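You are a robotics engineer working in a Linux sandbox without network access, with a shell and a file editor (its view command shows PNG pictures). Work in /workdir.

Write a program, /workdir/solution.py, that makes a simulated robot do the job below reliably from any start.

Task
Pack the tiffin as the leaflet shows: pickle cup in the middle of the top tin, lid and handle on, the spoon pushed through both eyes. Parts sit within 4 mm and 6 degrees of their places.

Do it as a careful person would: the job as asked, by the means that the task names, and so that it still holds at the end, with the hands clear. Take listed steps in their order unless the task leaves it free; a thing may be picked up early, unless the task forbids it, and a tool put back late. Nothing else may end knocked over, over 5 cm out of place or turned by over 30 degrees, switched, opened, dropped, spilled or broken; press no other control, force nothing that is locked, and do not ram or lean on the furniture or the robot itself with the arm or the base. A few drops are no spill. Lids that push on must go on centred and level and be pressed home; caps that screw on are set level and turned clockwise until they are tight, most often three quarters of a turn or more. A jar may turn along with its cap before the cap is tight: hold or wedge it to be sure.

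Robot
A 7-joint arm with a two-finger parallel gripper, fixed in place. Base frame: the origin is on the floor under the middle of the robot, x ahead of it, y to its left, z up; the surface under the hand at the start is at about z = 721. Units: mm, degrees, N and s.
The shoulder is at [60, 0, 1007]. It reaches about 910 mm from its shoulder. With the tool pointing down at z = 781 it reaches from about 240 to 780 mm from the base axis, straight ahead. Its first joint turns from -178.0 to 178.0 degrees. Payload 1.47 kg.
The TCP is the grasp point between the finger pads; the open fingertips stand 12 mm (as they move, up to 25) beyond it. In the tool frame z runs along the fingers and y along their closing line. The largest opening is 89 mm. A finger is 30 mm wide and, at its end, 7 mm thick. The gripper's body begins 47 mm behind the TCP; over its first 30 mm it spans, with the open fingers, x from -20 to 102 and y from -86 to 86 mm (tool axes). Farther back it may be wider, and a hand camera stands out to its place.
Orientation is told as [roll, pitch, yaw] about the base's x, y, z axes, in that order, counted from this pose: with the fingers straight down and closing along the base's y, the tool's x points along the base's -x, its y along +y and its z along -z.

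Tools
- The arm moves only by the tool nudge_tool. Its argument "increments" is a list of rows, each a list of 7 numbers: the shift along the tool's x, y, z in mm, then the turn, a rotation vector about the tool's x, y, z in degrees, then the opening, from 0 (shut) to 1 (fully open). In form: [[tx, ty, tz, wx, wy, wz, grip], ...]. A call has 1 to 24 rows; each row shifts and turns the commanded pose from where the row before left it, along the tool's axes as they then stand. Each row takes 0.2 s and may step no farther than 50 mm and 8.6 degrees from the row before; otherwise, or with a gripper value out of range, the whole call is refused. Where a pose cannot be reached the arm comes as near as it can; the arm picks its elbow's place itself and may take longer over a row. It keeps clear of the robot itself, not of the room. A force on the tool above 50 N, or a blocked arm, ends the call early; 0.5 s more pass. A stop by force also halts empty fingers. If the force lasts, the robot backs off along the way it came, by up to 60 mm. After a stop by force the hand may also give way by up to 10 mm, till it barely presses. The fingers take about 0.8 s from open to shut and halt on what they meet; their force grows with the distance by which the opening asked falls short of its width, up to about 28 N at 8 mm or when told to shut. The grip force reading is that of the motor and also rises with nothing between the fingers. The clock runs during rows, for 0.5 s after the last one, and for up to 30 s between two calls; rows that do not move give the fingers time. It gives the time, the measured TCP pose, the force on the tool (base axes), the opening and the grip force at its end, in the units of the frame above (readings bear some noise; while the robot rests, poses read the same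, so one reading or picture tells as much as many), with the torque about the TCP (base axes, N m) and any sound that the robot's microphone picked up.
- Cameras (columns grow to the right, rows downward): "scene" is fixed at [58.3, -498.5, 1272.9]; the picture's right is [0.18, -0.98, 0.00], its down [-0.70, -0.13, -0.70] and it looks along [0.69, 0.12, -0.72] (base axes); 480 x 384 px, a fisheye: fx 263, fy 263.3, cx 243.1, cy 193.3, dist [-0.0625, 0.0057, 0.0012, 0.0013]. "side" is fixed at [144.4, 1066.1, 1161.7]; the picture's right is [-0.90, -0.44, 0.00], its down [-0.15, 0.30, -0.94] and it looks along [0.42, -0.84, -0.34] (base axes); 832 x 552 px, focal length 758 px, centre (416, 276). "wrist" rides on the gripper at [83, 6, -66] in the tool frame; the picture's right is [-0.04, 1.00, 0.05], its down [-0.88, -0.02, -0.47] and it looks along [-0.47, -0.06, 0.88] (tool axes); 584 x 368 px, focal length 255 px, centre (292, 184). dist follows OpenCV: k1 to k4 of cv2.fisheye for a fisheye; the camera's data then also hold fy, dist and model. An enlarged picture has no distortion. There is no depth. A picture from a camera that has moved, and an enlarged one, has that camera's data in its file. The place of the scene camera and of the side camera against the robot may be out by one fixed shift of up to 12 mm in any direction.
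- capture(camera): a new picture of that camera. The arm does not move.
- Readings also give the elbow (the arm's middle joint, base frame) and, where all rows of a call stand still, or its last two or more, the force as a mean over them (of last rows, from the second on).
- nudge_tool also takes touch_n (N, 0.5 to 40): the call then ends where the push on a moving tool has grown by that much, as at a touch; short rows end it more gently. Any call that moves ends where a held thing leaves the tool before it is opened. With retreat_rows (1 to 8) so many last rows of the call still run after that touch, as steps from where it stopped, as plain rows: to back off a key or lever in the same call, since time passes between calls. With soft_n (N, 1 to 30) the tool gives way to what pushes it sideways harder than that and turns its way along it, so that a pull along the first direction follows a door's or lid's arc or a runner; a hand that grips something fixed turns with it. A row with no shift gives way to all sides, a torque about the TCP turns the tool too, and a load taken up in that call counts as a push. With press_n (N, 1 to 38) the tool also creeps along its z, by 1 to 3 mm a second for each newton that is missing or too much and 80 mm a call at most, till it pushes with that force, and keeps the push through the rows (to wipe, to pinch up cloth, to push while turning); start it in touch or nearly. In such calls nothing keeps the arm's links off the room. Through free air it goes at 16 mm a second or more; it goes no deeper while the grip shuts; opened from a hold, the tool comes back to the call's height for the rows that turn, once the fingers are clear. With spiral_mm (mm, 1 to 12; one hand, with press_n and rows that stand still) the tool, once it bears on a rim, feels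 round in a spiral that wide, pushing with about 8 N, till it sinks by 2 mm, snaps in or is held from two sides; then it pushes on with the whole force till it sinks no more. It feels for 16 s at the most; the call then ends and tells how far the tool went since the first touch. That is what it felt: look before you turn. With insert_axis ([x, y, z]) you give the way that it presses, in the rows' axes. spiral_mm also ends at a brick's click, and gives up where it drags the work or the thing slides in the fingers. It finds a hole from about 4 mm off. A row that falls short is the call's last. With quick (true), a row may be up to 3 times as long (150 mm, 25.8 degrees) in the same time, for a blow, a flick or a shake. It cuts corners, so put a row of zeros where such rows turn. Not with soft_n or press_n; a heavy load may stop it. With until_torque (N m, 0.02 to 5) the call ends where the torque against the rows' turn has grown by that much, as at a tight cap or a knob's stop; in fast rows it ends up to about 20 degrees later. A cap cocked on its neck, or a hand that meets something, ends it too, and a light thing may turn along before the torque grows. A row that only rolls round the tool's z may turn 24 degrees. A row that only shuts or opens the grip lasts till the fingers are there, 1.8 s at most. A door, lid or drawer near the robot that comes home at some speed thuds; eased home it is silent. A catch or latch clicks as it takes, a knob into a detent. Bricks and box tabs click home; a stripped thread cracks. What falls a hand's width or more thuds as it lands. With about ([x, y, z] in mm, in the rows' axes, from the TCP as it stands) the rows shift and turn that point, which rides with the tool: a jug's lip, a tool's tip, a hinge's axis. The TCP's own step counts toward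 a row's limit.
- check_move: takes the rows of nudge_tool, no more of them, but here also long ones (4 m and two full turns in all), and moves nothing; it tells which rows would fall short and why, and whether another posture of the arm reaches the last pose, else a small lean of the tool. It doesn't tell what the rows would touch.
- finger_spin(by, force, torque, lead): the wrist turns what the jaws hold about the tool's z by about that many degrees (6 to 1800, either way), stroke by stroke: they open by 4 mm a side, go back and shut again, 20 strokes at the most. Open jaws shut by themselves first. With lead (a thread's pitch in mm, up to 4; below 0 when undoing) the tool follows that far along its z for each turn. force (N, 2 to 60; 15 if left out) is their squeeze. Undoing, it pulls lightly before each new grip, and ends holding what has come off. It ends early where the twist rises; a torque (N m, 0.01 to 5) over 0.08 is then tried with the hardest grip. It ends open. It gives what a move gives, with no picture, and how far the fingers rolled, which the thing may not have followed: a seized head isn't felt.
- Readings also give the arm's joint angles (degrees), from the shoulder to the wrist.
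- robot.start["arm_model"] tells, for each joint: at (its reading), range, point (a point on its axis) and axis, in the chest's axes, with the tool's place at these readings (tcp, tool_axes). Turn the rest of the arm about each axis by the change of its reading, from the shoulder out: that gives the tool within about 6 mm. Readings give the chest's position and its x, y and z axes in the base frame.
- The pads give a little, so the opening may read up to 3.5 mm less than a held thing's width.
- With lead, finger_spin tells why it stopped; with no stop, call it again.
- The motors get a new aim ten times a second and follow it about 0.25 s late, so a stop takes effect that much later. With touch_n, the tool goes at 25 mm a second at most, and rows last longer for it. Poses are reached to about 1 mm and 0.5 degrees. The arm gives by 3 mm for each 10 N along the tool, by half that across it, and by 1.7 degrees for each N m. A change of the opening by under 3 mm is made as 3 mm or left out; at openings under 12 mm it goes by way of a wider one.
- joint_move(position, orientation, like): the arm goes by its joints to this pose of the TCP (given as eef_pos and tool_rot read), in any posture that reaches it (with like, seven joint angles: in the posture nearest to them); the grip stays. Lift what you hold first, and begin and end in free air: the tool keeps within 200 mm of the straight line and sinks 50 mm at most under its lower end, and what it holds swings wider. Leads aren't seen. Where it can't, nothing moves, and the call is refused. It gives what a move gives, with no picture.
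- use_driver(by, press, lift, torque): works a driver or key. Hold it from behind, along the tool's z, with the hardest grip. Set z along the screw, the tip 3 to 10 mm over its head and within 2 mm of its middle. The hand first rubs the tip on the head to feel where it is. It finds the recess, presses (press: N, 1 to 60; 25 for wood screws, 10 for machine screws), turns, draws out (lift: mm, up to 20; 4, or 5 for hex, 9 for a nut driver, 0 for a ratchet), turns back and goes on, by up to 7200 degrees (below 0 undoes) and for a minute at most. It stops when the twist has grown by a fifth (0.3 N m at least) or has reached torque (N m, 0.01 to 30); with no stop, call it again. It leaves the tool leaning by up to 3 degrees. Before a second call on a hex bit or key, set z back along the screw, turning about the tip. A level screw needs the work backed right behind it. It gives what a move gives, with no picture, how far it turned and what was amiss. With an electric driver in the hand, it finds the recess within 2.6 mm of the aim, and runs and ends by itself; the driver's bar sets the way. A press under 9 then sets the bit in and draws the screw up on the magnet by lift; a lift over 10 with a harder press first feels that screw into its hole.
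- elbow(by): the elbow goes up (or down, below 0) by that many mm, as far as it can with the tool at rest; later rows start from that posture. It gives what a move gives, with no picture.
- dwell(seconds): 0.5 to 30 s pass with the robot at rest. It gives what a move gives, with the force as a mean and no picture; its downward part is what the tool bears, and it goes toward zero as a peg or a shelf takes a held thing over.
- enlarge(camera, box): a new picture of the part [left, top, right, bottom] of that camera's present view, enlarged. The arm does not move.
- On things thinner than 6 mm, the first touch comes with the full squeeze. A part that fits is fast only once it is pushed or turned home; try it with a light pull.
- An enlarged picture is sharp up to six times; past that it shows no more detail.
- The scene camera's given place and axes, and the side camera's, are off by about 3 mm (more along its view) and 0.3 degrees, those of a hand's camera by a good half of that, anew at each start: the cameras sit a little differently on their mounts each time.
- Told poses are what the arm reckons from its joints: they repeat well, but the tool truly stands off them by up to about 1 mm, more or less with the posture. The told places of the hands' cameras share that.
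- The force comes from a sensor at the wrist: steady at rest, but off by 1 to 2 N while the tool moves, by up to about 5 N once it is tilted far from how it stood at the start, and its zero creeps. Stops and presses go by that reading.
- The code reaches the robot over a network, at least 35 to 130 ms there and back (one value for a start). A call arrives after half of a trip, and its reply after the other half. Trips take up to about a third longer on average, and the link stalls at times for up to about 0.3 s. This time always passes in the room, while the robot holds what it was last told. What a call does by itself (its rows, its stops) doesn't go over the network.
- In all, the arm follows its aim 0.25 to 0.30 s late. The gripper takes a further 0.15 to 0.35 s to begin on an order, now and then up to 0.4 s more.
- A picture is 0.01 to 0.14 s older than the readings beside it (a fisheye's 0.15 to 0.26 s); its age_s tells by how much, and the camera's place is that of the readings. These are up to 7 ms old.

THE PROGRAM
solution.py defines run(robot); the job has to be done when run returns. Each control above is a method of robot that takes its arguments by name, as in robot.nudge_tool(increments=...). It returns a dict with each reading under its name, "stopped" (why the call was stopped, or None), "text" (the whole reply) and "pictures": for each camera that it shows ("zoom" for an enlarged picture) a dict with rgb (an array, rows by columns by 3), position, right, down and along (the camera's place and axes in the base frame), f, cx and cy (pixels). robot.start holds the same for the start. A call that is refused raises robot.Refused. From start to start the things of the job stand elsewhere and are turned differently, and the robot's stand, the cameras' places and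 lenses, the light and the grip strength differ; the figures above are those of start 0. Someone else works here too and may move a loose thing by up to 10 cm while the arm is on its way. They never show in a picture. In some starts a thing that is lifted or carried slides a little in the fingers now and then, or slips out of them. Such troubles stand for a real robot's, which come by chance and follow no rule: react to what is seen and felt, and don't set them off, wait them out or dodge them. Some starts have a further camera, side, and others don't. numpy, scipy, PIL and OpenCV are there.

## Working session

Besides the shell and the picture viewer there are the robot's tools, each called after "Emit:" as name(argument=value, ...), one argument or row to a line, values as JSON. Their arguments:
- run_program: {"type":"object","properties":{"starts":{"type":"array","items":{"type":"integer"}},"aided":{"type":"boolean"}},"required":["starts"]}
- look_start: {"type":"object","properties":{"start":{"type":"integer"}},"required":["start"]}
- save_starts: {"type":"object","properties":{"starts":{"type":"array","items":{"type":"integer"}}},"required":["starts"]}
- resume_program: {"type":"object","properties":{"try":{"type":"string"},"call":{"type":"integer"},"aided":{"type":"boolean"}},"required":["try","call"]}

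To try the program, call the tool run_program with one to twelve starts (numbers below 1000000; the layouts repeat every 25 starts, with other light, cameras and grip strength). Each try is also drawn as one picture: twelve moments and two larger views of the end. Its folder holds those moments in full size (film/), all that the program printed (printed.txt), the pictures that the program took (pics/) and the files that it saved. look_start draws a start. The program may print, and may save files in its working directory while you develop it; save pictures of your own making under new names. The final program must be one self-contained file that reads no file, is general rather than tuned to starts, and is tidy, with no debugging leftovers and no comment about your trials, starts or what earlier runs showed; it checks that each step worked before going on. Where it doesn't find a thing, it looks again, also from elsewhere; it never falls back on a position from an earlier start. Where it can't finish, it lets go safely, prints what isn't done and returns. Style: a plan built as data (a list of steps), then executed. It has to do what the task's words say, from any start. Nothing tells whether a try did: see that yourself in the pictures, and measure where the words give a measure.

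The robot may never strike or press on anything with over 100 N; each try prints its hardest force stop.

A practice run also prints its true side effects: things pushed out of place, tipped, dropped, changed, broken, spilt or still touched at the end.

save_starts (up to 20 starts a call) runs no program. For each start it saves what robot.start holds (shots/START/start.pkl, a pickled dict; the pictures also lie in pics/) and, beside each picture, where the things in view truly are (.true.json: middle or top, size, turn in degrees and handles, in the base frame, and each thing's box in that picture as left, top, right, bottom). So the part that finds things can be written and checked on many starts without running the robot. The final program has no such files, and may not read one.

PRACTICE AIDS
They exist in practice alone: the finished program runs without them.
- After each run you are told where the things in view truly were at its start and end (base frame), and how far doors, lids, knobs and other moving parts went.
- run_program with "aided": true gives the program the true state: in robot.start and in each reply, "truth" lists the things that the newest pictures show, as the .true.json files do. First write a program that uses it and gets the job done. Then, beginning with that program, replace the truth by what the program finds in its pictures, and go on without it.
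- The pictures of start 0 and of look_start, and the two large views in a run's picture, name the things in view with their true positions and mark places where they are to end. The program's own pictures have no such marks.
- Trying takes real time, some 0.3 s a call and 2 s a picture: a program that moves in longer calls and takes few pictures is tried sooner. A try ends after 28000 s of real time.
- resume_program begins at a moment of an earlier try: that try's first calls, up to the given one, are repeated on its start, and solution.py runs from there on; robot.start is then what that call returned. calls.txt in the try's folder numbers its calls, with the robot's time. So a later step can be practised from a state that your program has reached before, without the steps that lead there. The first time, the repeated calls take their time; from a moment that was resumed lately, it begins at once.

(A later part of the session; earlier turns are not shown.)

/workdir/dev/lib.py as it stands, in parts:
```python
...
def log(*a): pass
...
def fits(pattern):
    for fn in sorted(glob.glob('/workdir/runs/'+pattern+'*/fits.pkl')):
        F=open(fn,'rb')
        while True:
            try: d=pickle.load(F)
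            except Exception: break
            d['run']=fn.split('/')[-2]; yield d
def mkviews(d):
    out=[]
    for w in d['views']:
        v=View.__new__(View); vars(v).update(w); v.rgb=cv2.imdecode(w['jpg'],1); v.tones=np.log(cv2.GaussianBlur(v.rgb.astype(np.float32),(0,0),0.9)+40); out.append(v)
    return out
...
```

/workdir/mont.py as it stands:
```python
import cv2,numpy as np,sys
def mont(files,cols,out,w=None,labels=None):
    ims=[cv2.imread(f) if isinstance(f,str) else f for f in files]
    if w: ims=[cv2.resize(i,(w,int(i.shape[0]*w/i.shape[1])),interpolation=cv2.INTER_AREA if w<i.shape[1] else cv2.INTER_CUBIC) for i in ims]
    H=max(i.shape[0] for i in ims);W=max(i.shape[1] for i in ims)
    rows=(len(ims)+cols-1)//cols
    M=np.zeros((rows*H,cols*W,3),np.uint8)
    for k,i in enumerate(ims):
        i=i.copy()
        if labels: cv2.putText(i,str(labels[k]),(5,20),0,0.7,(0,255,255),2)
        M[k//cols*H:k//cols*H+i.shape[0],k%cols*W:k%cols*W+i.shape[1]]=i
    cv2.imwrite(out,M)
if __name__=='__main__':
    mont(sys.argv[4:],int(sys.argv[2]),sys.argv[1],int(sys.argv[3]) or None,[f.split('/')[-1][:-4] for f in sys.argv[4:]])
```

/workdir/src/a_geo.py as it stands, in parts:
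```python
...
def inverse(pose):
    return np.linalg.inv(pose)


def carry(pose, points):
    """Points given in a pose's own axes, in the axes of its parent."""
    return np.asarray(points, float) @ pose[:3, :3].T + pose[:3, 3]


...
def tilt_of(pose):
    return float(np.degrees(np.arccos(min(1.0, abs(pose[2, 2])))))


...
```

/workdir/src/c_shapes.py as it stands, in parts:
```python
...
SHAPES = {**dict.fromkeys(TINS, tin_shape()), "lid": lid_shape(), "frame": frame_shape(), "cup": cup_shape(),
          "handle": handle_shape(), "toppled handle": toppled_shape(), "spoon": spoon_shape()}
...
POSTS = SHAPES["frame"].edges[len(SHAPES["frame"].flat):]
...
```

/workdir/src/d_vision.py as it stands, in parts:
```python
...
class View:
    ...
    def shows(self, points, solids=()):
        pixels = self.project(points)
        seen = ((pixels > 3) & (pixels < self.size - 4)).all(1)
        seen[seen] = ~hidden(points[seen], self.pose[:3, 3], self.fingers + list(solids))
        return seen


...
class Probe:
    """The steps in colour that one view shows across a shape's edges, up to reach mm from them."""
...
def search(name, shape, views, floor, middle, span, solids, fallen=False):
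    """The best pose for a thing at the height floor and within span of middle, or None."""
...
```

```bash
cd /workdir && ./lg 049_start237 "find" "red" | head -90
```

```text
[1 0s] STEP find the parts
[2 2s] UNWIND [73.6, -30.4, -39.2, 118.1, -18.6, 86.6, -140.3]
[85 68s] camera [-0.6 -0.7 1.1 0.07 0.05 0.02] table 716.06
[85 68s] peak MB 341
[85 68s] found blue tin [497.07 371.28 716.06] err [-0.9 1.3 0.1] 0.0 tilt 0
[85 68s] found green tin [493.92 729.97 716.06] err [-1.1 1. 0.1] -0.0 tilt 0
[85 68s] found red tin [299.82 686.16 716.06] err [-0.2 1.2 0.1] 0.0 tilt 0
[85 68s] found lid [346.17 340.25 716.13] err [-0.8 1.3 0.6] 0.0 tilt 0
[85 68s] found frame [447.23 530.57 716.21] err [-0.8 0.6 0.2] -0.2 tilt 0
[85 68s] found cup [352.93 491.95 715.75] err [-1.1 0.9 -0.3] -0.0 tilt 0
[85 68s] found handle [383.47 615.06 716.22] err [-0.5 1.1 0.2] -0.3 tilt 0
[85 68s] found spoon [202.44 472.64 729.39] err [-0.6 0.9 2.8] 0.3 tilt 10
[85 68s] STEP measure the frame
[97 114s] track frame 0.93 [-0.58 -0.05 0.1 0. 0. 0.07] err [-0.9 -0. 0.3] -0.1 tilt 0 f01.jpg
[97 114s] posts frame 0.96 [-0.01 -0.1 0.03 0. 0. -0.06] err [-0.8 -0. 0.3] -0.2 tilt 0 
[97 114s] STEP green tin into the frame
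[98 116s] pick green tin cost 46.74 (0, 47.5, 45) [ 62.5 841.16 770.47 2.5 -1.88 -42.96] 626.56
[105 122s] track green tin 0.99 [-0.69 -0.18 0. 0. 0. 0. ] err [-1.3 0.3 0.1] -0.0 tilt 0 f02.jpg
[109 132s] track green tin 0.94 [-0.45 -0.04 0. 0. 0. 0. ] err [-1.5 -0.1 0.1] -0.0 tilt 0 f03.jpg
[119 146s] take: short by -0.07
[120 148s] take: opening 6.8 28.1
[122 150s] hold2 green tin 0.9 [-3.17 1.43 1.17 -0.52 0.42 0. ] err [-1. -0.3 0.5] -0.0 tilt 1 f04.jpg
[122 150s] put aside green tin 87.17 [476.25 711.25 716.06] 36
[122 150s] convey [ 0. 10.65 21.29] [0. 0.]
[124 153s] hold2 green tin 0.78 [-0.05 -0.06 -0.14 -0.1 0.09 0. ] err [-0.9 -0.1 0.1] -0.0 tilt 1 f05.jpg
[143 182s] advance [ 0.16 -0.45 3.29] [0.23 0.13 0.59]
[146 186s] pick green tin cost 44.96 (0, 47.5, 45) [ 63.02 824.84 770.47 13.02 -9.69 -41.89] 613.33
[154 193s] track green tin 0.96 [ 0.59 0.13 0. 0. 0. -0. ] err [-0.5 0.8 0.1] 0.0 tilt 0 f06.jpg
[158 204s] track green tin 0.97 [-0.2 -0.27 0. 0. 0. -0. ] err [-0.4 0.5 0.1] 0.0 tilt 0 f07.jpg
[168 218s] take: short by -0.17
[169 220s] take: opening 6.5 28.0
[171 222s] hold2 green tin 0.9 [-2.76 1.36 1.33 -0.46 0.43 0. ] err [-0.6 -0.7 0.6] 0.0 tilt 1 f08.jpg
[171 222s] convey [ 0. 101.2 216.87] [ 0. 64. 130. 131. 131. 131.]
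[174 230s] hold2 green tin 0.88 [-0.94 -0.09 0.07 -0.1 0.21 0. ] err [-1.7 0.2 0.5] -0.0 tilt 1 f09.jpg
[177 230s] track frame 0.0 [-0.6 -0.91 0. 0. 0. 0.6 ] err [-0. -0.8 0.3] 0.4 tilt 0 f10.jpg
[187 235s] SOUGHT frame [447.16 530.53 716.28] 0.0 err [-0.8 0.5 0.3] -0.2 tilt 0
[187 235s] convey [ 0. 31.18 62.36] [205. 138. 132.]
[189 240s] hold2 green tin 0.85 [ 0.31 0.49 -0.51 0. 0.14 0. ] err [-1.3 0.5 0.2] -0.0 tilt 1 f11.jpg
[192 240s] track frame 0.75 [ 3.88 -13.21 0. 0. 0. 8.81] err [12.9 1.3 0.3] 8.6 tilt 0 f12.jpg
[202 254s] advance [ 0.06 -0.24 2.8 ] [0.28 0.36 5.6 ]
[204 255s] hold2 green tin 0.77 [ 0. -0.49 0.12 -0.07 0.05 -0. ] err [-0.7 0.1 0.1] -0.0 tilt 1 f13.jpg
[209 262s] advance [-0.34 -0.97 4.46] [-0.29 -0. 5.48]
[211 263s] hold2 green tin 0.7 [ 0.43 -0.29 0.31 -0.09 -0.04 -0. ] err [-0.8 -0.2 0.5] -0.0 tilt 1 f14.jpg
[225 287s] hold2 green tin 0.79 [-0.27 -0.31 -0.37 -0.14 -0.09 -0. ] err [-0.6 0.2 -0.2] 0.0 tilt 1 f15.jpg
[238 305s] advance [-0.76 1.41 2.58] [-0.38 0.46 3.42]
[240 306s] hold2 green tin 0.8 [ 0.12 0.11 0.09 -0.18 -0.05 -0. ] err [-0.9 -0.2 0.7] -0.0 tilt 1 f16.jpg
[247 316s] advance [-0.68 -0.38 4.18] [0.35 0.13 3.06]
[249 317s] hold2 green tin 0.78 [ 0.06 0.07 0.12 -0.11 0.01 0. ] err [-1. 0.5 -0. ] -0.0 tilt 1 f17.jpg
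[255 326s] advance [-0.56 -0.2 3.66] [-0.42 0.47 3.69]
[257 327s] hold2 green tin 0.8 [-0.3 -0.19 -0.03 -0.11 0.03 0. ] err [-1. 0.4 0.1] 0.0 tilt 1 f18.jpg
[264 337s] advance [-0.67 0.62 3.89] [-0.62 -0.19 2.88]
[266 338s] hold2 green tin 0.82 [ 0.43 0.23 -0.27 0.01 -0.01 -0. ] err [-0.7 0.7 0.1] -0.0 tilt 1 f19.jpg
[272 347s] advance [-0.5 0.18 3.36] [-0.26 0.02 3.21]
[274 348s] hold2 green tin 0.79 [-0.51 -0.37 0.09 -0.12 0.07 0. ] err [-1.2 -0. 0.8] 0.0 tilt 1 f20.jpg
[280 356s] advance [-0.28 0.62 3.15] [-0.67 -0.48 3.22]
[282 357s] hold2 green tin 0.82 [-0.07 0.48 0.08 -0. 0.1 0. ] err [-0.7 -0.4 0.5] -0.0 tilt 1 f21.jpg
[288 366s] advance [-0.54 -0.14 3.03] [-0.51 -0.32 3.31]
[290 367s] hold2 green tin 0.81 [-0.14 -0.6 -0.22 -0.08 -0.03 -0. ] err [-0.7 0. 0.2] 0.0 tilt 1 f22.jpg
[297 377s] advance [-1.23 -0.52 5.37] [-0.15 -0.2 3.02]
[310 392s] posts frame 0.53 [-0.14 2.29 0.34 0. 0. 3.46] err [ 8.6 -0.7 0.6] 10.1 tilt 0 
[310 392s] confirm green tin 0.94 [ 0.84 -4.35 3.04 4.36] err [1. 0.1 0.7] -0.0 tilt 4 f23.jpg
[310 392s] TROUBLE the green tin does not sit right
[310 392s] STEP green tin into the frame
[320 401s] posts frame 0.47 [ 0.09 0.13 -0.27 0. 0. 0.04] err [ 8.5 -0.6 0.3] 10.1 tilt 0 
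[320 401s] confirm green tin 0.95 [ 0.56 -4.57 3.02 4.48] err [ 1.1 -0.1 0.4] -0.0 tilt 4 f24.jpg
[320 401s] pick green tin cost 8.47 (0, 47.5, 45) [ 56.74 641.26 773.73 -28.12 -3.78 -2.39] 555.32
[327 407s] track green tin 0.95 [-0.69 1.02 -0.08 0.63 0.59 0. ] err [-0. -0.7 0.2] 0.0 tilt 4 f25.jpg
[331 417s] track green tin 0.87 [ 0. -1.07 0.13 -0.65 -0.36 0. ] err [ 1. -0.8 0.4] -0.0 tilt 4 f26.jpg
[341 432s] take: short by 0.64
[342 433s] take: opening 5.3 26.9
[344 435s] hold2 green tin 0.81 [-0.48 1.6 -0.03 0.32 0.1 -0. ] err [ 1. -0.2 0.7] -0.0 tilt 4 f27.jpg
[344 435s] convey [0. 1.28 2.56] [133. 132. 132. 131.]
[347 442s] hold2 green tin 0.82 [ 0.19 0.48 0.06 0.18 -0.05 -0. ] err [-0.6 -0.1 0.3] 0.0 tilt 0 f28.jpg
[350 442s] track frame 0.93 [ 0.89 9.56 0. 0. 0. -10.03] err [-1.1 0.5 0.3] 0.1 tilt 0 f29.jpg
[369 474s] hold2 green tin 0.84 [ 0.27 -0.16 -0.15 0.16 -0.05 0. ] err [-0.7 -0. 0.3] -0.0 tilt 0 f30.jpg
[386 498s] advance [-0.24 -0.37 4.04] [0.84 0.03 0.08]
[399 511s] posts frame 0.94 [ 0. -0.81 -0.26 0. 0. 0.26] err [-0.3 0.3 0.1] 0.4 tilt 0 
[399 511s] confirm green tin 0.94 [ 1.03 0.28 -0.06 0.61] err [-0.4 0.4 0. ] -0.0 tilt 0 f31.jpg
[399 511s] STEP red tin onto the green one
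```

```bash
cd /workdir && python3 mont.py /tmp/m.png 1 1500 runs/049_start237/f10.jpg runs/049_start237/f12.jpg runs/049_start237/f23.jpg
```

```text
(no output)
```

View /tmp/m.png

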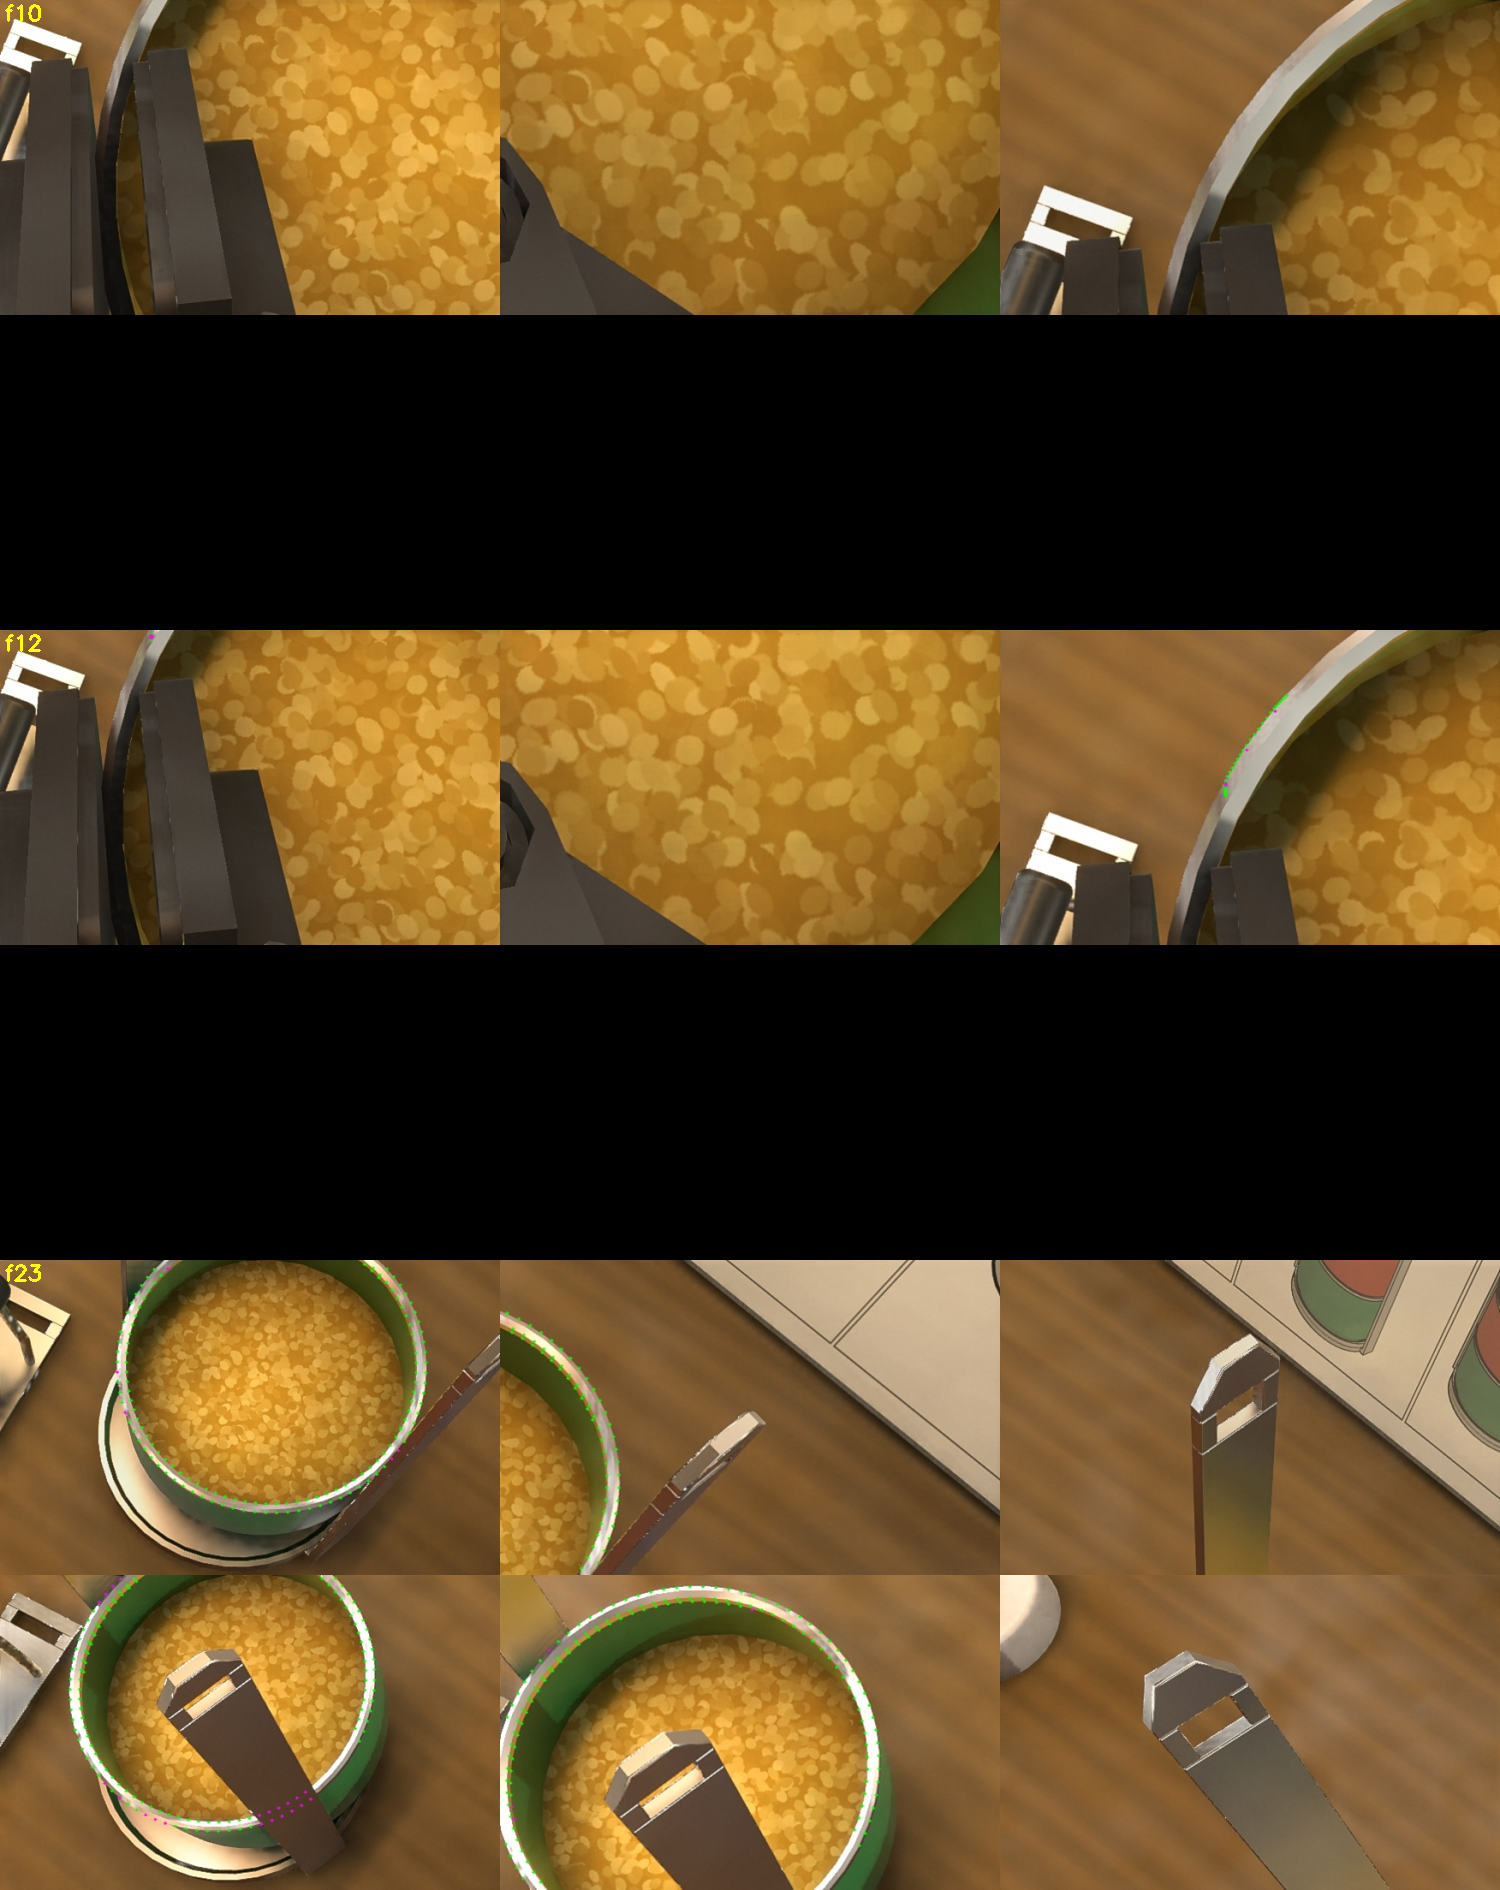

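```bash
cd /workdir && cat dev/lib.py; ls -d runs/*start212 runs/*start137 runs/*start112; for r in runs/*start212 runs/*start137 ; do echo $r; ./lg $(basename $r) green red | grep -E "pick|aside|track frame|confirm"; done
```

```text
import glob as _g
def log(*a): pass
exec(compile(''.join(open(_f).read() for _f in sorted(_g.glob('/workdir/src/*.py'))),'solution.py','exec'))
from util import *
import time
np.set_printoptions(precision=2,suppress=True,linewidth=200)
NAME={'green tin':'green tiffin tin','red tin':'red tiffin tin','blue tin':'blue tiffin tin','lid':'tiffin lid','frame':'tiffin frame','cup':'pickle cup','handle':'tiffin handle','spoon':'locking spoon','rest':'spoon rest'}
def true_pose(TR,n):
    t=TR[NAME[n]]
    if n=='spoon': return shift(*t['centre'])@turn(z=t['yaw']+180)@turn(y=-t['tilt'])@shift(-34.5,0,2.6)
    return shift(*t['centre'][:2],t['foot_top_z'][0])@turn(z=t['yaw'])
def draw(view,items,solids=(),k=1):
    im=cv2.resize(view.rgb[...,::-1].copy(),None,fx=k,fy=k,interpolation=cv2.INTER_CUBIC)
    for shape,pose in items:
        pr=Probe(shape,inverse(view.pose)@pose,view,0.8,list(solids))
        if not len(pr.points): continue
        for p,h in zip(pr.pixels,pr.hits()):
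            cv2.circle(im,tuple(int(v) for v in np.rint(((p+.5)*k-.5)*16)),16,(0,255,0) if h>.5 else (255,0,255),-1,cv2.LINE_AA,4)
    return im

def fits(pattern):
    for fn in sorted(glob.glob('/workdir/runs/'+pattern+'*/fits.pkl')):
        F=open(fn,'rb')
        while True:
            try: d=pickle.load(F)
            except Exception: break
            d['run']=fn.split('/')[-2]; yield d
def mkviews(d):
    out=[]
    for w in d['views']:
        v=View.__new__(View); vars(v).update(w); v.rgb=cv2.imdecode(w['jpg'],1); v.tones=np.log(cv2.GaussianBlur(v.rgb.astype(np.float32),(0,0),0.9)+40); out.append(v)
    return out
def mkview(f,opening=26):
    c=load(f); told=shift(*c['position']); told[:3,:3]=np.c_[c['right'],c['down'],c['along']]
    m=shift(83,6,-66); m[:3,:3]=np.c_[[-0.04,1,0.05],[-0.88,-0.02,-0.47],[-0.47,-0.06,0.88]]
    return View(c,told@inverse(m),opening,np.eye(4))
runs/009_start112
runs/014_start137
runs/045_start212
runs/045_start212
[98 97s] pick green tin cost 46.61 (0, 47.5, 45) [ 62.46 840.63 770.2 2.46 -1.84 -42.96] 626.09
[122 129s] put aside green tin 84.62 [281.25 531.25 715.79] 108
[145 168s] pick green tin cost 3.95 (0, 47.5, 45) [ 71.43 598.82 770.02 31.43 0. 0. ] 522.92
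[176 211s] track frame 0.93 [-0.04 0.2 0. 0. 0. -0.2 ] err [-0.5 0.3 0.2] -0.4 tilt 0 f10.jpg
[227 279s] confirm green tin 0.91 [ 0.11 -0.67 -0.11 0.37] err [-0.5 0.3 0.2] 0.0 tilt 0 f13.jpg
runs/014_start137sed: can't read /workdir/runs/014_start137*/log.txt: No such file or directory
```

```bash
cd /workdir && python3 mont.py /tmp/m.png 2 1400 runs/049_start237/busy.png runs/049_start237/map.png runs/045_start212/busy.png runs/049_start237/film/00*.png 2>&1 | tail -1; ls runs/049_start237/film | head -3; cat > dev/t1.py <<'E'
from lib import *
out=[]
for pat in ('04[3-9]_',):
  for d in fits(pat):
    if d['tag']=='track' and d['name']=='frame' and len(d['views'])==3:
        vs=mkviews(d); sh=SHAPES['frame']
        n=[len(Probe(replace(sh,edges=POSTS),inverse(v.pose)@d['pose'],v,1.0,d['solids']).points) for v in vs]
        out.append((sum(n),n,round(d['share'],2),d['run'],d['f'],round(tilt_of(vs[0].hand))))
out.sort()
print(len(out))
for o in out[:25]: print(o)
print(np.percentile([o[0] for o in out],[5,25,50,75]))
E
cd dev && python3 t1.py
```

```text
00_0s.png
01_33s.png
02_107s.png
178
(0, [0, 0, 0], 0.0, '049_start237', 'f10.jpg', 44)
(0, [0, 0, 0], 0.98, '045_start219', 'f52.jpg', 15)
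(0, [0, 0, 0], 1.0, '045_start212', 'f50.jpg', 36)
(0, [0, 0, 0], 1.0, '045_start215', 'f52.jpg', 36)
(0, [0, 0, 0], 1.0, '045_start221', 'f53.jpg', 43)
(0, [0, 0, 0], 1.0, '048_start231', 'f48.jpg', 22)
(0, [0, 0, 0], 1.0, '049_start237', 'f68.jpg', 28)
(31, [1, 0, 30], 0.9, '048_start230', 'f54.jpg', 16)
(48, [8, 0, 40], 0.75, '049_start237', 'f12.jpg', 44)
(75, [19, 56, 0], 0.9, '049_start233', 'f45.jpg', 0)
(80, [21, 59, 0], 0.87, '048_start226', 'f46.jpg', 0)
(90, [25, 0, 65], 0.93, '049_start232', 'f47.jpg', 1)
(91, [25, 0, 66], 0.93, '049_start238', 'f45.jpg', 4)
(105, [35, 0, 70], 0.92, '048_start224', 'f52.jpg', 4)
(124, [42, 0, 82], 0.91, '048_start229', 'f52.jpg', 0)
(129, [44, 85, 0], 0.95, '045_start220', 'f46.jpg', 1)
(132, [46, 86, 0], 0.87, '049_start218', 'f45.jpg', 0)
(141, [50, 0, 91], 0.96, '048_start228', 'f46.jpg', 1)
(145, [52, 0, 93], 0.95, '048_start225', 'f46.jpg', 1)
(145, [53, 0, 92], 0.91, '049_start239', 'f51.jpg', 0)
(157, [58, 0, 99], 0.86, '045_start213', 'f51.jpg', 0)
(161, [60, 0, 101], 0.83, '045_start222', 'f50.jpg', 0)
(181, [68, 113, 0], 0.82, '045_start217', 'f46.jpg', 0)
(189, [73, 0, 116], 0.86, '045_start223', 'f52.jpg', 1)
(193, [77, 0, 116], 0.89, '045_start214', 'f46.jpg', 0)
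[ 70.95 321.   388.   409.  ]
```

View /tmp/m.png

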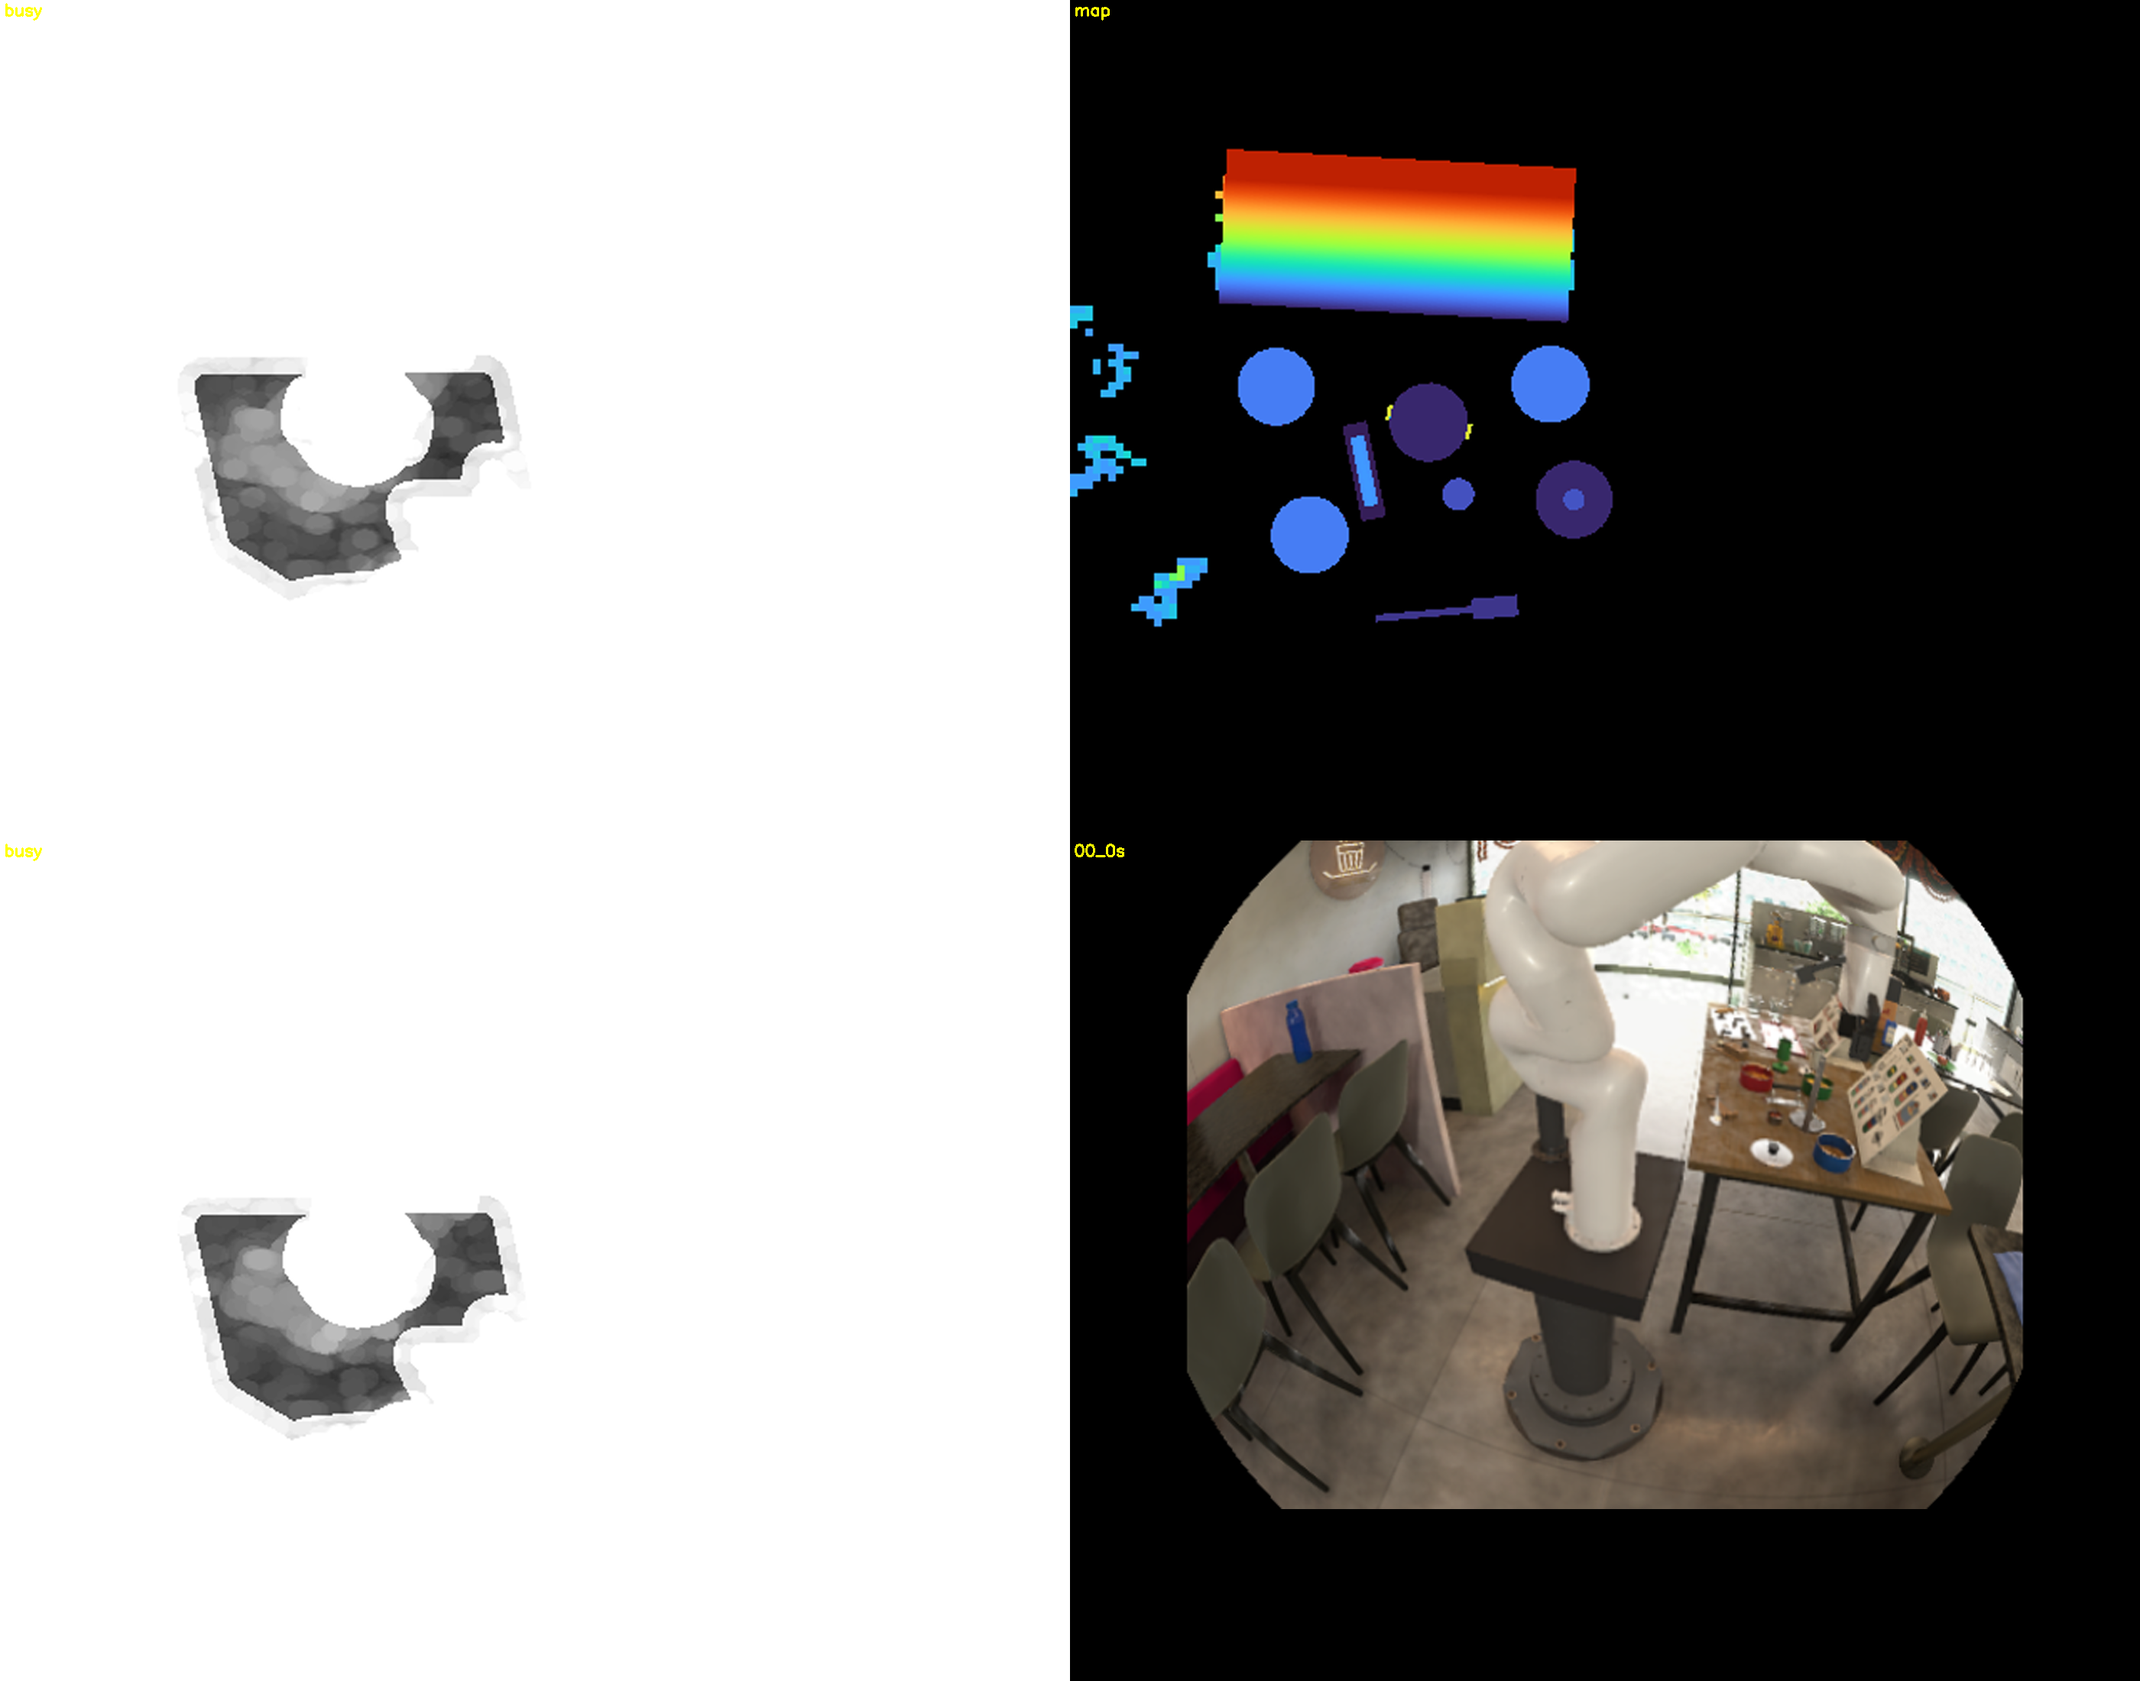

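```bash
cd /workdir && grep -h "posts frame" runs/04[3-9]_*/log.txt | awk '{print $5}' | sort -n | uniq -c | head -20 | tr '\n' ';'; echo; cat > dev/t1.py <<'E'
from lib import *
out=[]
for d in fits('04[3-9]_'):
    if d['tag']=='track' and len(d['views'])<=3:
        vs=mkviews(d); sh=SHAPES[d['name']]
        pts=carry(d['pose'],sh.edges[:,:3])
        n=np.any([v.shows(pts,d['solids']) for v in vs],0).mean()
        out.append((round(n,2),d['name'],round(d['share'],2),d['run'],d['f'],round(tilt_of(vs[0].hand))))
out.sort()
print(len(out))
for o in out[:34]: print(*o)
E
cd dev && python3 t1.py
```

```text
      1 0.47;      1 0.53;      2 0.77;      5 0.79;      6 0.8;     14 0.81;     18 0.82;     16 0.83;     30 0.84;     38 0.85;     21 0.86;     24 0.87;     16 0.88;     18 0.89;     27 0.9;     21 0.91;     17 0.92;     20 0.93;     16 0.94;     13 0.95;
769
0.0 frame 0.0 049_start237 f10.jpg 44
0.0 frame 1.0 045_start221 f53.jpg 43
0.03 frame 1.0 045_start215 f52.jpg 36
0.04 frame 1.0 045_start212 f50.jpg 36
0.05 frame 1.0 049_start237 f68.jpg 28
0.07 frame 0.98 045_start219 f52.jpg 15
0.07 frame 1.0 048_start231 f48.jpg 22
0.1 frame 0.75 049_start237 f12.jpg 44
0.15 frame 0.9 048_start230 f54.jpg 16
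0.25 frame 0.87 048_start226 f46.jpg 0
0.25 frame 0.9 049_start233 f45.jpg 0
0.28 frame 0.93 049_start232 f47.jpg 1
0.28 frame 0.93 049_start238 f45.jpg 4
0.29 frame 0.92 048_start224 f52.jpg 4
0.31 frame 0.91 048_start229 f52.jpg 0
0.31 frame 0.95 045_start220 f46.jpg 1
0.33 frame 0.87 049_start218 f45.jpg 0
0.33 frame 0.91 049_start239 f51.jpg 0
0.33 frame 0.95 048_start225 f46.jpg 1
0.33 frame 0.96 048_start228 f46.jpg 1
0.35 frame 0.83 045_start222 f50.jpg 0
0.35 frame 0.86 045_start213 f51.jpg 0
0.38 frame 0.82 045_start217 f46.jpg 0
0.38 frame 0.87 048_start227 f58.jpg 0
0.39 frame 0.86 045_start223 f52.jpg 1
0.39 frame 0.89 045_start214 f46.jpg 0
0.4 frame 0.91 049_start235 f45.jpg 0
0.4 frame 0.95 049_start234 f47.jpg 22
0.42 frame 0.91 049_start236 f53.jpg 0
0.44 frame 0.92 048_start230 f45.jpg 1
0.44 frame 0.93 049_start239 f39.jpg 4
0.45 frame 0.91 049_start236 f45.jpg 9
0.45 frame 0.92 048_start227 f50.jpg 4
0.45 frame 0.92 049_start234 f39.jpg 0
```

```bash
cd /workdir && for f in $(grep -l "LOST spoon" runs/0[2-4]*/log.txt); do echo "$f" | cut -d/ -f2; grep -E "STEP spoon|LOST spoon|SOUGHT spoon|HANGS" $f | awk '/STEP/{s=$4" "$5" "$6} /LOST/{print "   ",s,$0} /SOUGHT/{print "        ->", $NF}' | cut -c1-110 | sed 's/  */ /g' | tr '\n' ' '; echo; done 2>&1 | paste - - | cut -c1-330
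```

```text
030_start17	 -> 0  spoon through both [1134 1483s] LOST spoon 0.0 [537.2 237.86 887.88]  -> 48 
031_start21	 spoon through both [689 867s] LOST spoon 0.0 [443.52 435.73 741.9 ]  -> 1 
031_start22	 spoon off its [696 864s] LOST spoon 0.0 [318.96 486.75 758.67]  -> 10 
035_start8	 spoon off its [683 919s] LOST spoon 0.0 [473.7 338.9 747.12]  -> 0  spoon through both [885 1216s] LOST spoon 0.0 [553.89 179.29 955.52]  -> 0 
036_start204	 spoon through both [929 1249s] LOST spoon 0.0 [640.92 224.28 891.27] 
036_start209	 spoon off its [695 904s] LOST spoon 0.0 [473.93 257.03 755.58]  -> 0 
037_start204	 [3 1247s] LOST spoon 0.0 [586.82 331.88 890.77] 
039_start204	 spoon through both [40 1301s] LOST spoon 0.0 [406.25 348.78 729.91]  -> 1 
040_start204	 [10 1266s] LOST spoon 28.1 [585.75 333.79 890.5 ]  [68 1356s] LOST spoon 27.5 [634.26 239.51 890.1 ]  -> 1 
041_start204	 [10 1265s] LOST spoon 28.1 [588.85 327.59 890.1 ]  -> 48 
042_start204	 [9 1258s] LOST spoon 28.1 [589.01 327.41 890.4 ]  -> 49 
043_start204	 [10 1265s] LOST spoon 28.1 [588.95 327.39 889.7 ]  [77 1386s] LOST spoon 28.1 [599.42 306.48 890.43]  [150 1518s] LOST spoon 28.1 [612.83 280.04 890.89] 
044_start204	 spoon through both [15 1268s] LOST spoon 28.1 [625.71 254.61 890.6 ]  -> 1 
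045_start213	 spoon through both [783 1029s] LOST spoon 0.0 [488.5 328.43 745.18]  -> 1  spoon through both [888 1172s] LOST spoon 0.0 [488.5 326.35 768.5 ]  -> 1 
045_start215	 spoon off its [674 878s] LOST spoon 0.0 [389.5 381.04 772.88]  -> 0  spoon off its [732 949s] LOST spoon 0.0 [466.73 500.84 793.6 ]  -> 1  spoon off its [786 1020s] LOST spoon 0.0 [500.71 267.41 919.73]  -> 1  spoon through both [1031 1351s] LOST spoon 0.0 [464.66 481.82 853.42]  -> 180  spoon through both [1252 16
045_start219	 spoon through both [792 1024s] LOST spoon 0.0 [441.18 373.57 839.19]  -> 1 
048_start227	 spoon through both [911 1249s] LOST spoon 0.0 [583.11 263.31 899.83]  spoon through both [1007 1412s] LOST spoon 0.0 [405.8 421.8 806.89]  -> 1 
049_start238	 spoon off its [633 865s] LOST spoon 0.0 [410.97 380.58 790.35]  -> 180  spoon through both [895 1242s] LOST spoon 0.0 [488.69 308.96 727.23]  -> 180 
```

```bash
cd /workdir && ./lg 049_start238 "spoon off" | head -50
```

```text
[588 808s] STEP spoon off its rest
[600 817s] pick spoon cost 1.31 (24, 0, 0) [ 50.63 530.77 755.2 -43.38 -2.94 -0.29] 453.72
[613 829s] track spoon 1.0 [-0.35 0.62 -0.49 -3.17 -0.08 0.06] err [ 0.3 -0. 2.4] 0.4 tilt 12 f47.jpg
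[619 843s] track spoon 0.99 [-1.27 0.17 0. 0. -0. -0.03] err [ 0.3 -1.3 2.2] 0.4 tilt 12 f48.jpg
[629 858s] take: short by 0.1
[630 860s] take: opening 7.3 27.9
[631 861s] put aside spoon 26.91 [488.75 288.75 726.15] 50
[631 861s] convey [ 0. 27.12 136.81] [ 0. 0. 0. 36.]
[632 863s] SOUND heard: thud
[632 863s] TROUBLE stopped in row 5: the held thing left the tool; the commanded pose is now the measured one
[632 863s] STEP spoon off its rest
[633 865s] LOST spoon 0.0 [410.97 380.58 790.35]
[645 876s] SOUGHT spoon [392.31 395.68 728.43] 1.1 err [ 8.5 -68.6 1. ] 179.8 tilt 180
[655 885s] pick spoon cost 0.78 (24, 0, 0) [ 51.83 533.19 745.71 -44.94 0.74 -0.82] 453.93
[668 896s] track spoon 0.97 [ 0.45 -0.04 0.51 0.42 0.32 -0.05] err [ 8.5 -68.1 1.6] 179.7 tilt 180 f49.jpg
[674 911s] track spoon 0.98 [ 0.74 0.55 -0. -0. 0. 0.1 ] err [ 7.9 -67.5 1.6] 179.8 tilt 180 f50.jpg
[681 921s] take: short by 6.89
[681 921s] TROUBLE the fingers do not get down beside the spoon
[681 921s] STEP spoon off its rest
[693 933s] pick spoon cost 2.66 (100, 0, 0) [ 57.17 590.11 747.15 -39.65 0.78 -0.37] 512.71
[706 945s] track spoon 0.97 [-0.1 0.47 -0.16 0.25 0.23 -0.04] err [ 8.4 -67.6 1.4] 179.8 tilt 180 f51.jpg
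[712 960s] track spoon 0.99 [-0.97 0.18 0. -0. 0. 0. ] err [ 8.3 -68.6 1.4] 179.8 tilt 180 f52.jpg
[722 975s] take: short by 0.12
[723 977s] take: opening 6.9 28.0
[724 979s] put aside spoon 24.23 [528.75 268.75 726.15] 28
[724 979s] convey [ 0. 43.62 193.98] [ 0. 0. 0. 0. 30.]
[740 1008s] advance [-0.23 -0.9 2.54] [ 0.69 -0.18 5.1 ]
[743 1013s] STEP spoon through both eyes
[745 1018s] UNWIND [-5.1, 23.7, 55.5, 94.3, -20.9, 73.2, -65.7]
[757 1030s] track frame 0.84 [ 0.1 -0.16 0. 0. 0. -0.25] err [-0.1 -0.4 0.1] -0.4 tilt 0 f53.jpg
[757 1030s] posts frame 0.85 [-0.01 0.04 0.16 0. 0. 0.02] err [-0.2 -0.4 0.2] -0.4 tilt 0 
[757 1030s] pick spoon cost 2.34 (-7, 0, 0) [ 28.91 540.42 745.95 -91.09 4.7 0.09] 465.41
[770 1041s] track spoon 0.98 [-0.47 0.33 -4.35 0.48 -1.85 -0.07] err [ 35. -59.8 0.4] 179.9 tilt 180 f54.jpg
[776 1056s] track spoon 0.96 [-0.33 0.48 0. -0. 0. -0.02] err [ 34.7 -60.3 0.4] 179.9 tilt 180 f55.jpg
[787 1072s] take: short by 1.12
[788 1074s] take: opening 14.9 27.9
[791 1075s] hold2 spoon 1.0 [-0.55 0.39 0. 0. 0. -0.21] err [ 34.3 -61. 0.8] 179.7 tilt 180 f56.jpg
[791 1075s] thread [2, -1]
[791 1075s] convey [ 0. 59.64 119.28] [ 0. 0. 17. 124. 170.]
[795 1083s] hold2 spoon 0.9 [ 0.22 -0.22 0. -0. -0. 0.06] err [ -0.4 -69.8 0.7] 179.9 tilt 180 f57.jpg
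[835 1143s] advance [1.51 0.28 0.21] [ 0.14 0.21 -14.9 ]
[864 1189s] advance [-0.99 0.13 0.06] [-0.14 -1.15 -0.98]
[871 1199s] advance [-2.58 0.53 0.07] [ 0.05 -9.55 0.22]
[871 1199s] TROUBLE the spoon catches on its way through the eyes
[871 1199s] STEP spoon through both eyes
[873 1205s] put aside spoon 22.6 [488.75 308.75 726.15] 9
[873 1205s] convey [ 0. 83.96 167.92] [169. 169. 93. 44. 5.]
[877 1214s] hold2 spoon 0.94 [-0.92 -0.04 0. 0. -0. 0.59] err [ 0.5 -70.4 4.6] 179.7 tilt 175 f58.jpg
[894 1241s] TROUBLE stopped in row 4: the held thing left the tool; the commanded pose is now the measured one
[894 1241s] STEP spoon through both eyes
```

```bash
cd /workdir && cat dev/restore.py dev/r9.py; cat > dev/t1.py <<'E'
from lib import *
import re
out=[];tab={}
for d in fits('04[3-9]_'):
    if d['tag']=='track' and d['name']=='spoon' and len(d['views'])==4 and tilt_of(d['pose'])<4:
        m=re.search(r'table ([\d.]+)',open(f"/workdir/runs/{d['run']}/log.txt").read())
        if not m: continue
        t=float(m.group(1))
        out.append((round(carry(d['pose'],[-40,0,0])[2]-t,1),round(carry(d['pose'],[120,0,0])[2]-t,1),d['truth']['tilt'],d['run'][-3:],d['f'][:3]))
out.sort()
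print(len(out)); print('; '.join(' '.join(map(str,o)) for o in out))
E
cd dev && python3 t1.py; cd ..; python3 mont.py /tmp/m.png 1 1300 runs/049_start238/f55.jpg runs/049_start239/$(grep "track spoon" runs/049_start239/log.txt | tail -1 | awk '{print $NF}')
```

```text
def restore(robot,d,n):
    P=Packer(robot); ST['P']=P; d='/workdir/runs/'+d
    v,P.camera.correction,g=pickle.load(open(f'{d}/state{n}.pkl','rb')); vars(P.world).update(v); vars(P.world).update(np.load(d+'/maps.npz'))
    return P
def go(P,robot,k):
    for step in PLAN[k:]+[LAST_STEP]:
        print(step.text,carry_out(P,step,robot.Refused))
def _run(robot):
    P=restore(robot,'036_start204',928); P.grip=SPOON_GRIP; P.arm.grip=0.0
    w=P.world; arm=P.arm; arm.rest()
    home=P.way_to_go(arm.pose@w.hold)[1]@shift(z=2.25)
    P.advance(home@shift(-108),home[:3,0],1.5,0,careful=2,fine=True)
    arm.jaws(28)
    go(P,robot,9)
80
0.5 2.0 180 238 f54; 1.3 2.7 180 238 f60; 1.7 3.2 180 215 f78; 1.7 3.3 180 215 f84; 2.4 3.9 180 215 f75; 2.5 3.9 180 215 f81; 2.6 4.1 180 215 f87; 4.9 2.2 1 239 f58; 5.0 2.0 1 230 f59; 5.0 2.1 1 221 f58; 5.1 2.3 1 235 f52; 5.1 3.6 1 225 f51; 5.4 2.7 1 227 f73; 5.4 3.7 1 230 f61; 5.5 2.3 1 226 f51; 5.6 2.2 1 232 f54; 5.6 2.3 1 219 f59; 5.6 2.4 1 220 f53; 5.6 2.8 1 215 f70; 5.7 3.0 1 227 f69; 5.8 2.4 1 213 f56; 5.8 3.1 1 223 f57; 5.8 3.3 1 213 f59; 5.8 13.6 4 219 f56; 5.9 3.0 1 216 f51; 6.0 2.8 1 234 f54; 6.1 2.5 1 218 f50; 6.1 3.0 1 233 f53; 6.1 3.2 1 228 f51; 6.2 3.0 1 227 f63; 6.2 3.1 1 224 f59; 6.2 3.4 1 214 f53; 6.3 3.1 1 213 f65; 6.3 3.7 1 229 f59; 6.3 3.7 1 237 f73; 6.4 2.8 1 215 f65; 6.4 2.9 1 215 f58; 6.4 2.9 1 215 f61; 6.4 3.3 1 212 f55; 6.4 3.5 1 217 f51; 6.5 3.2 1 215 f91; 6.5 3.6 1 236 f58; 6.6 3.8 1 231 f53; 6.7 3.4 1 215 f67; 6.7 3.6 1 219 f64; 6.9 3.5 1 215 f63; 7.0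 14.5 4 219 f54; 7.5 9.0 180 238 f51; 7.5 9.6 180 238 f49; 7.7 5.0 1 222 f55; 8.1 8.0 0 214 f48; 8.2 8.4 0 214 f50; 8.3 8.0 0 239 f53; 8.3 8.3 0 239 f55; 8.5 8.3 0 220 f48; 8.5 8.6 0 220 f50; 8.7 9.7 0 229 f54; 8.8 8.4 0 217 f48; 8.9 8.3 0 229 f56; 9.2 9.0 0 232 f51; 9.3 8.6 0 234 f51; 9.5 9.0 0 232 f49; 9.6 9.4 0 234 f49; 19.9 19.9 0 226 f48; 20.2 20.1 0 224 f54; 20.2 20.2 0 224 f56; 20.2 20.5 0 216 f48; 20.3 20.0 0 228 f48; 20.4 20.5 0 231 f50; 20.8 20.4 0 225 f48; 21.1 20.8 0 235 f49; 21.1 20.9 0 235 f47; 21.1 21.0 0 223 f54; 21.1 21.3 0 218 f47; 21.1 21.6 0 215 f56; 21.3 20.9 0 233 f50; 21.5 21.6 0 233 f47; 21.8 20.7 0 227 f60; 21.9 20.6 2 221 f55; 22.0 21.5 0 215 f54
```

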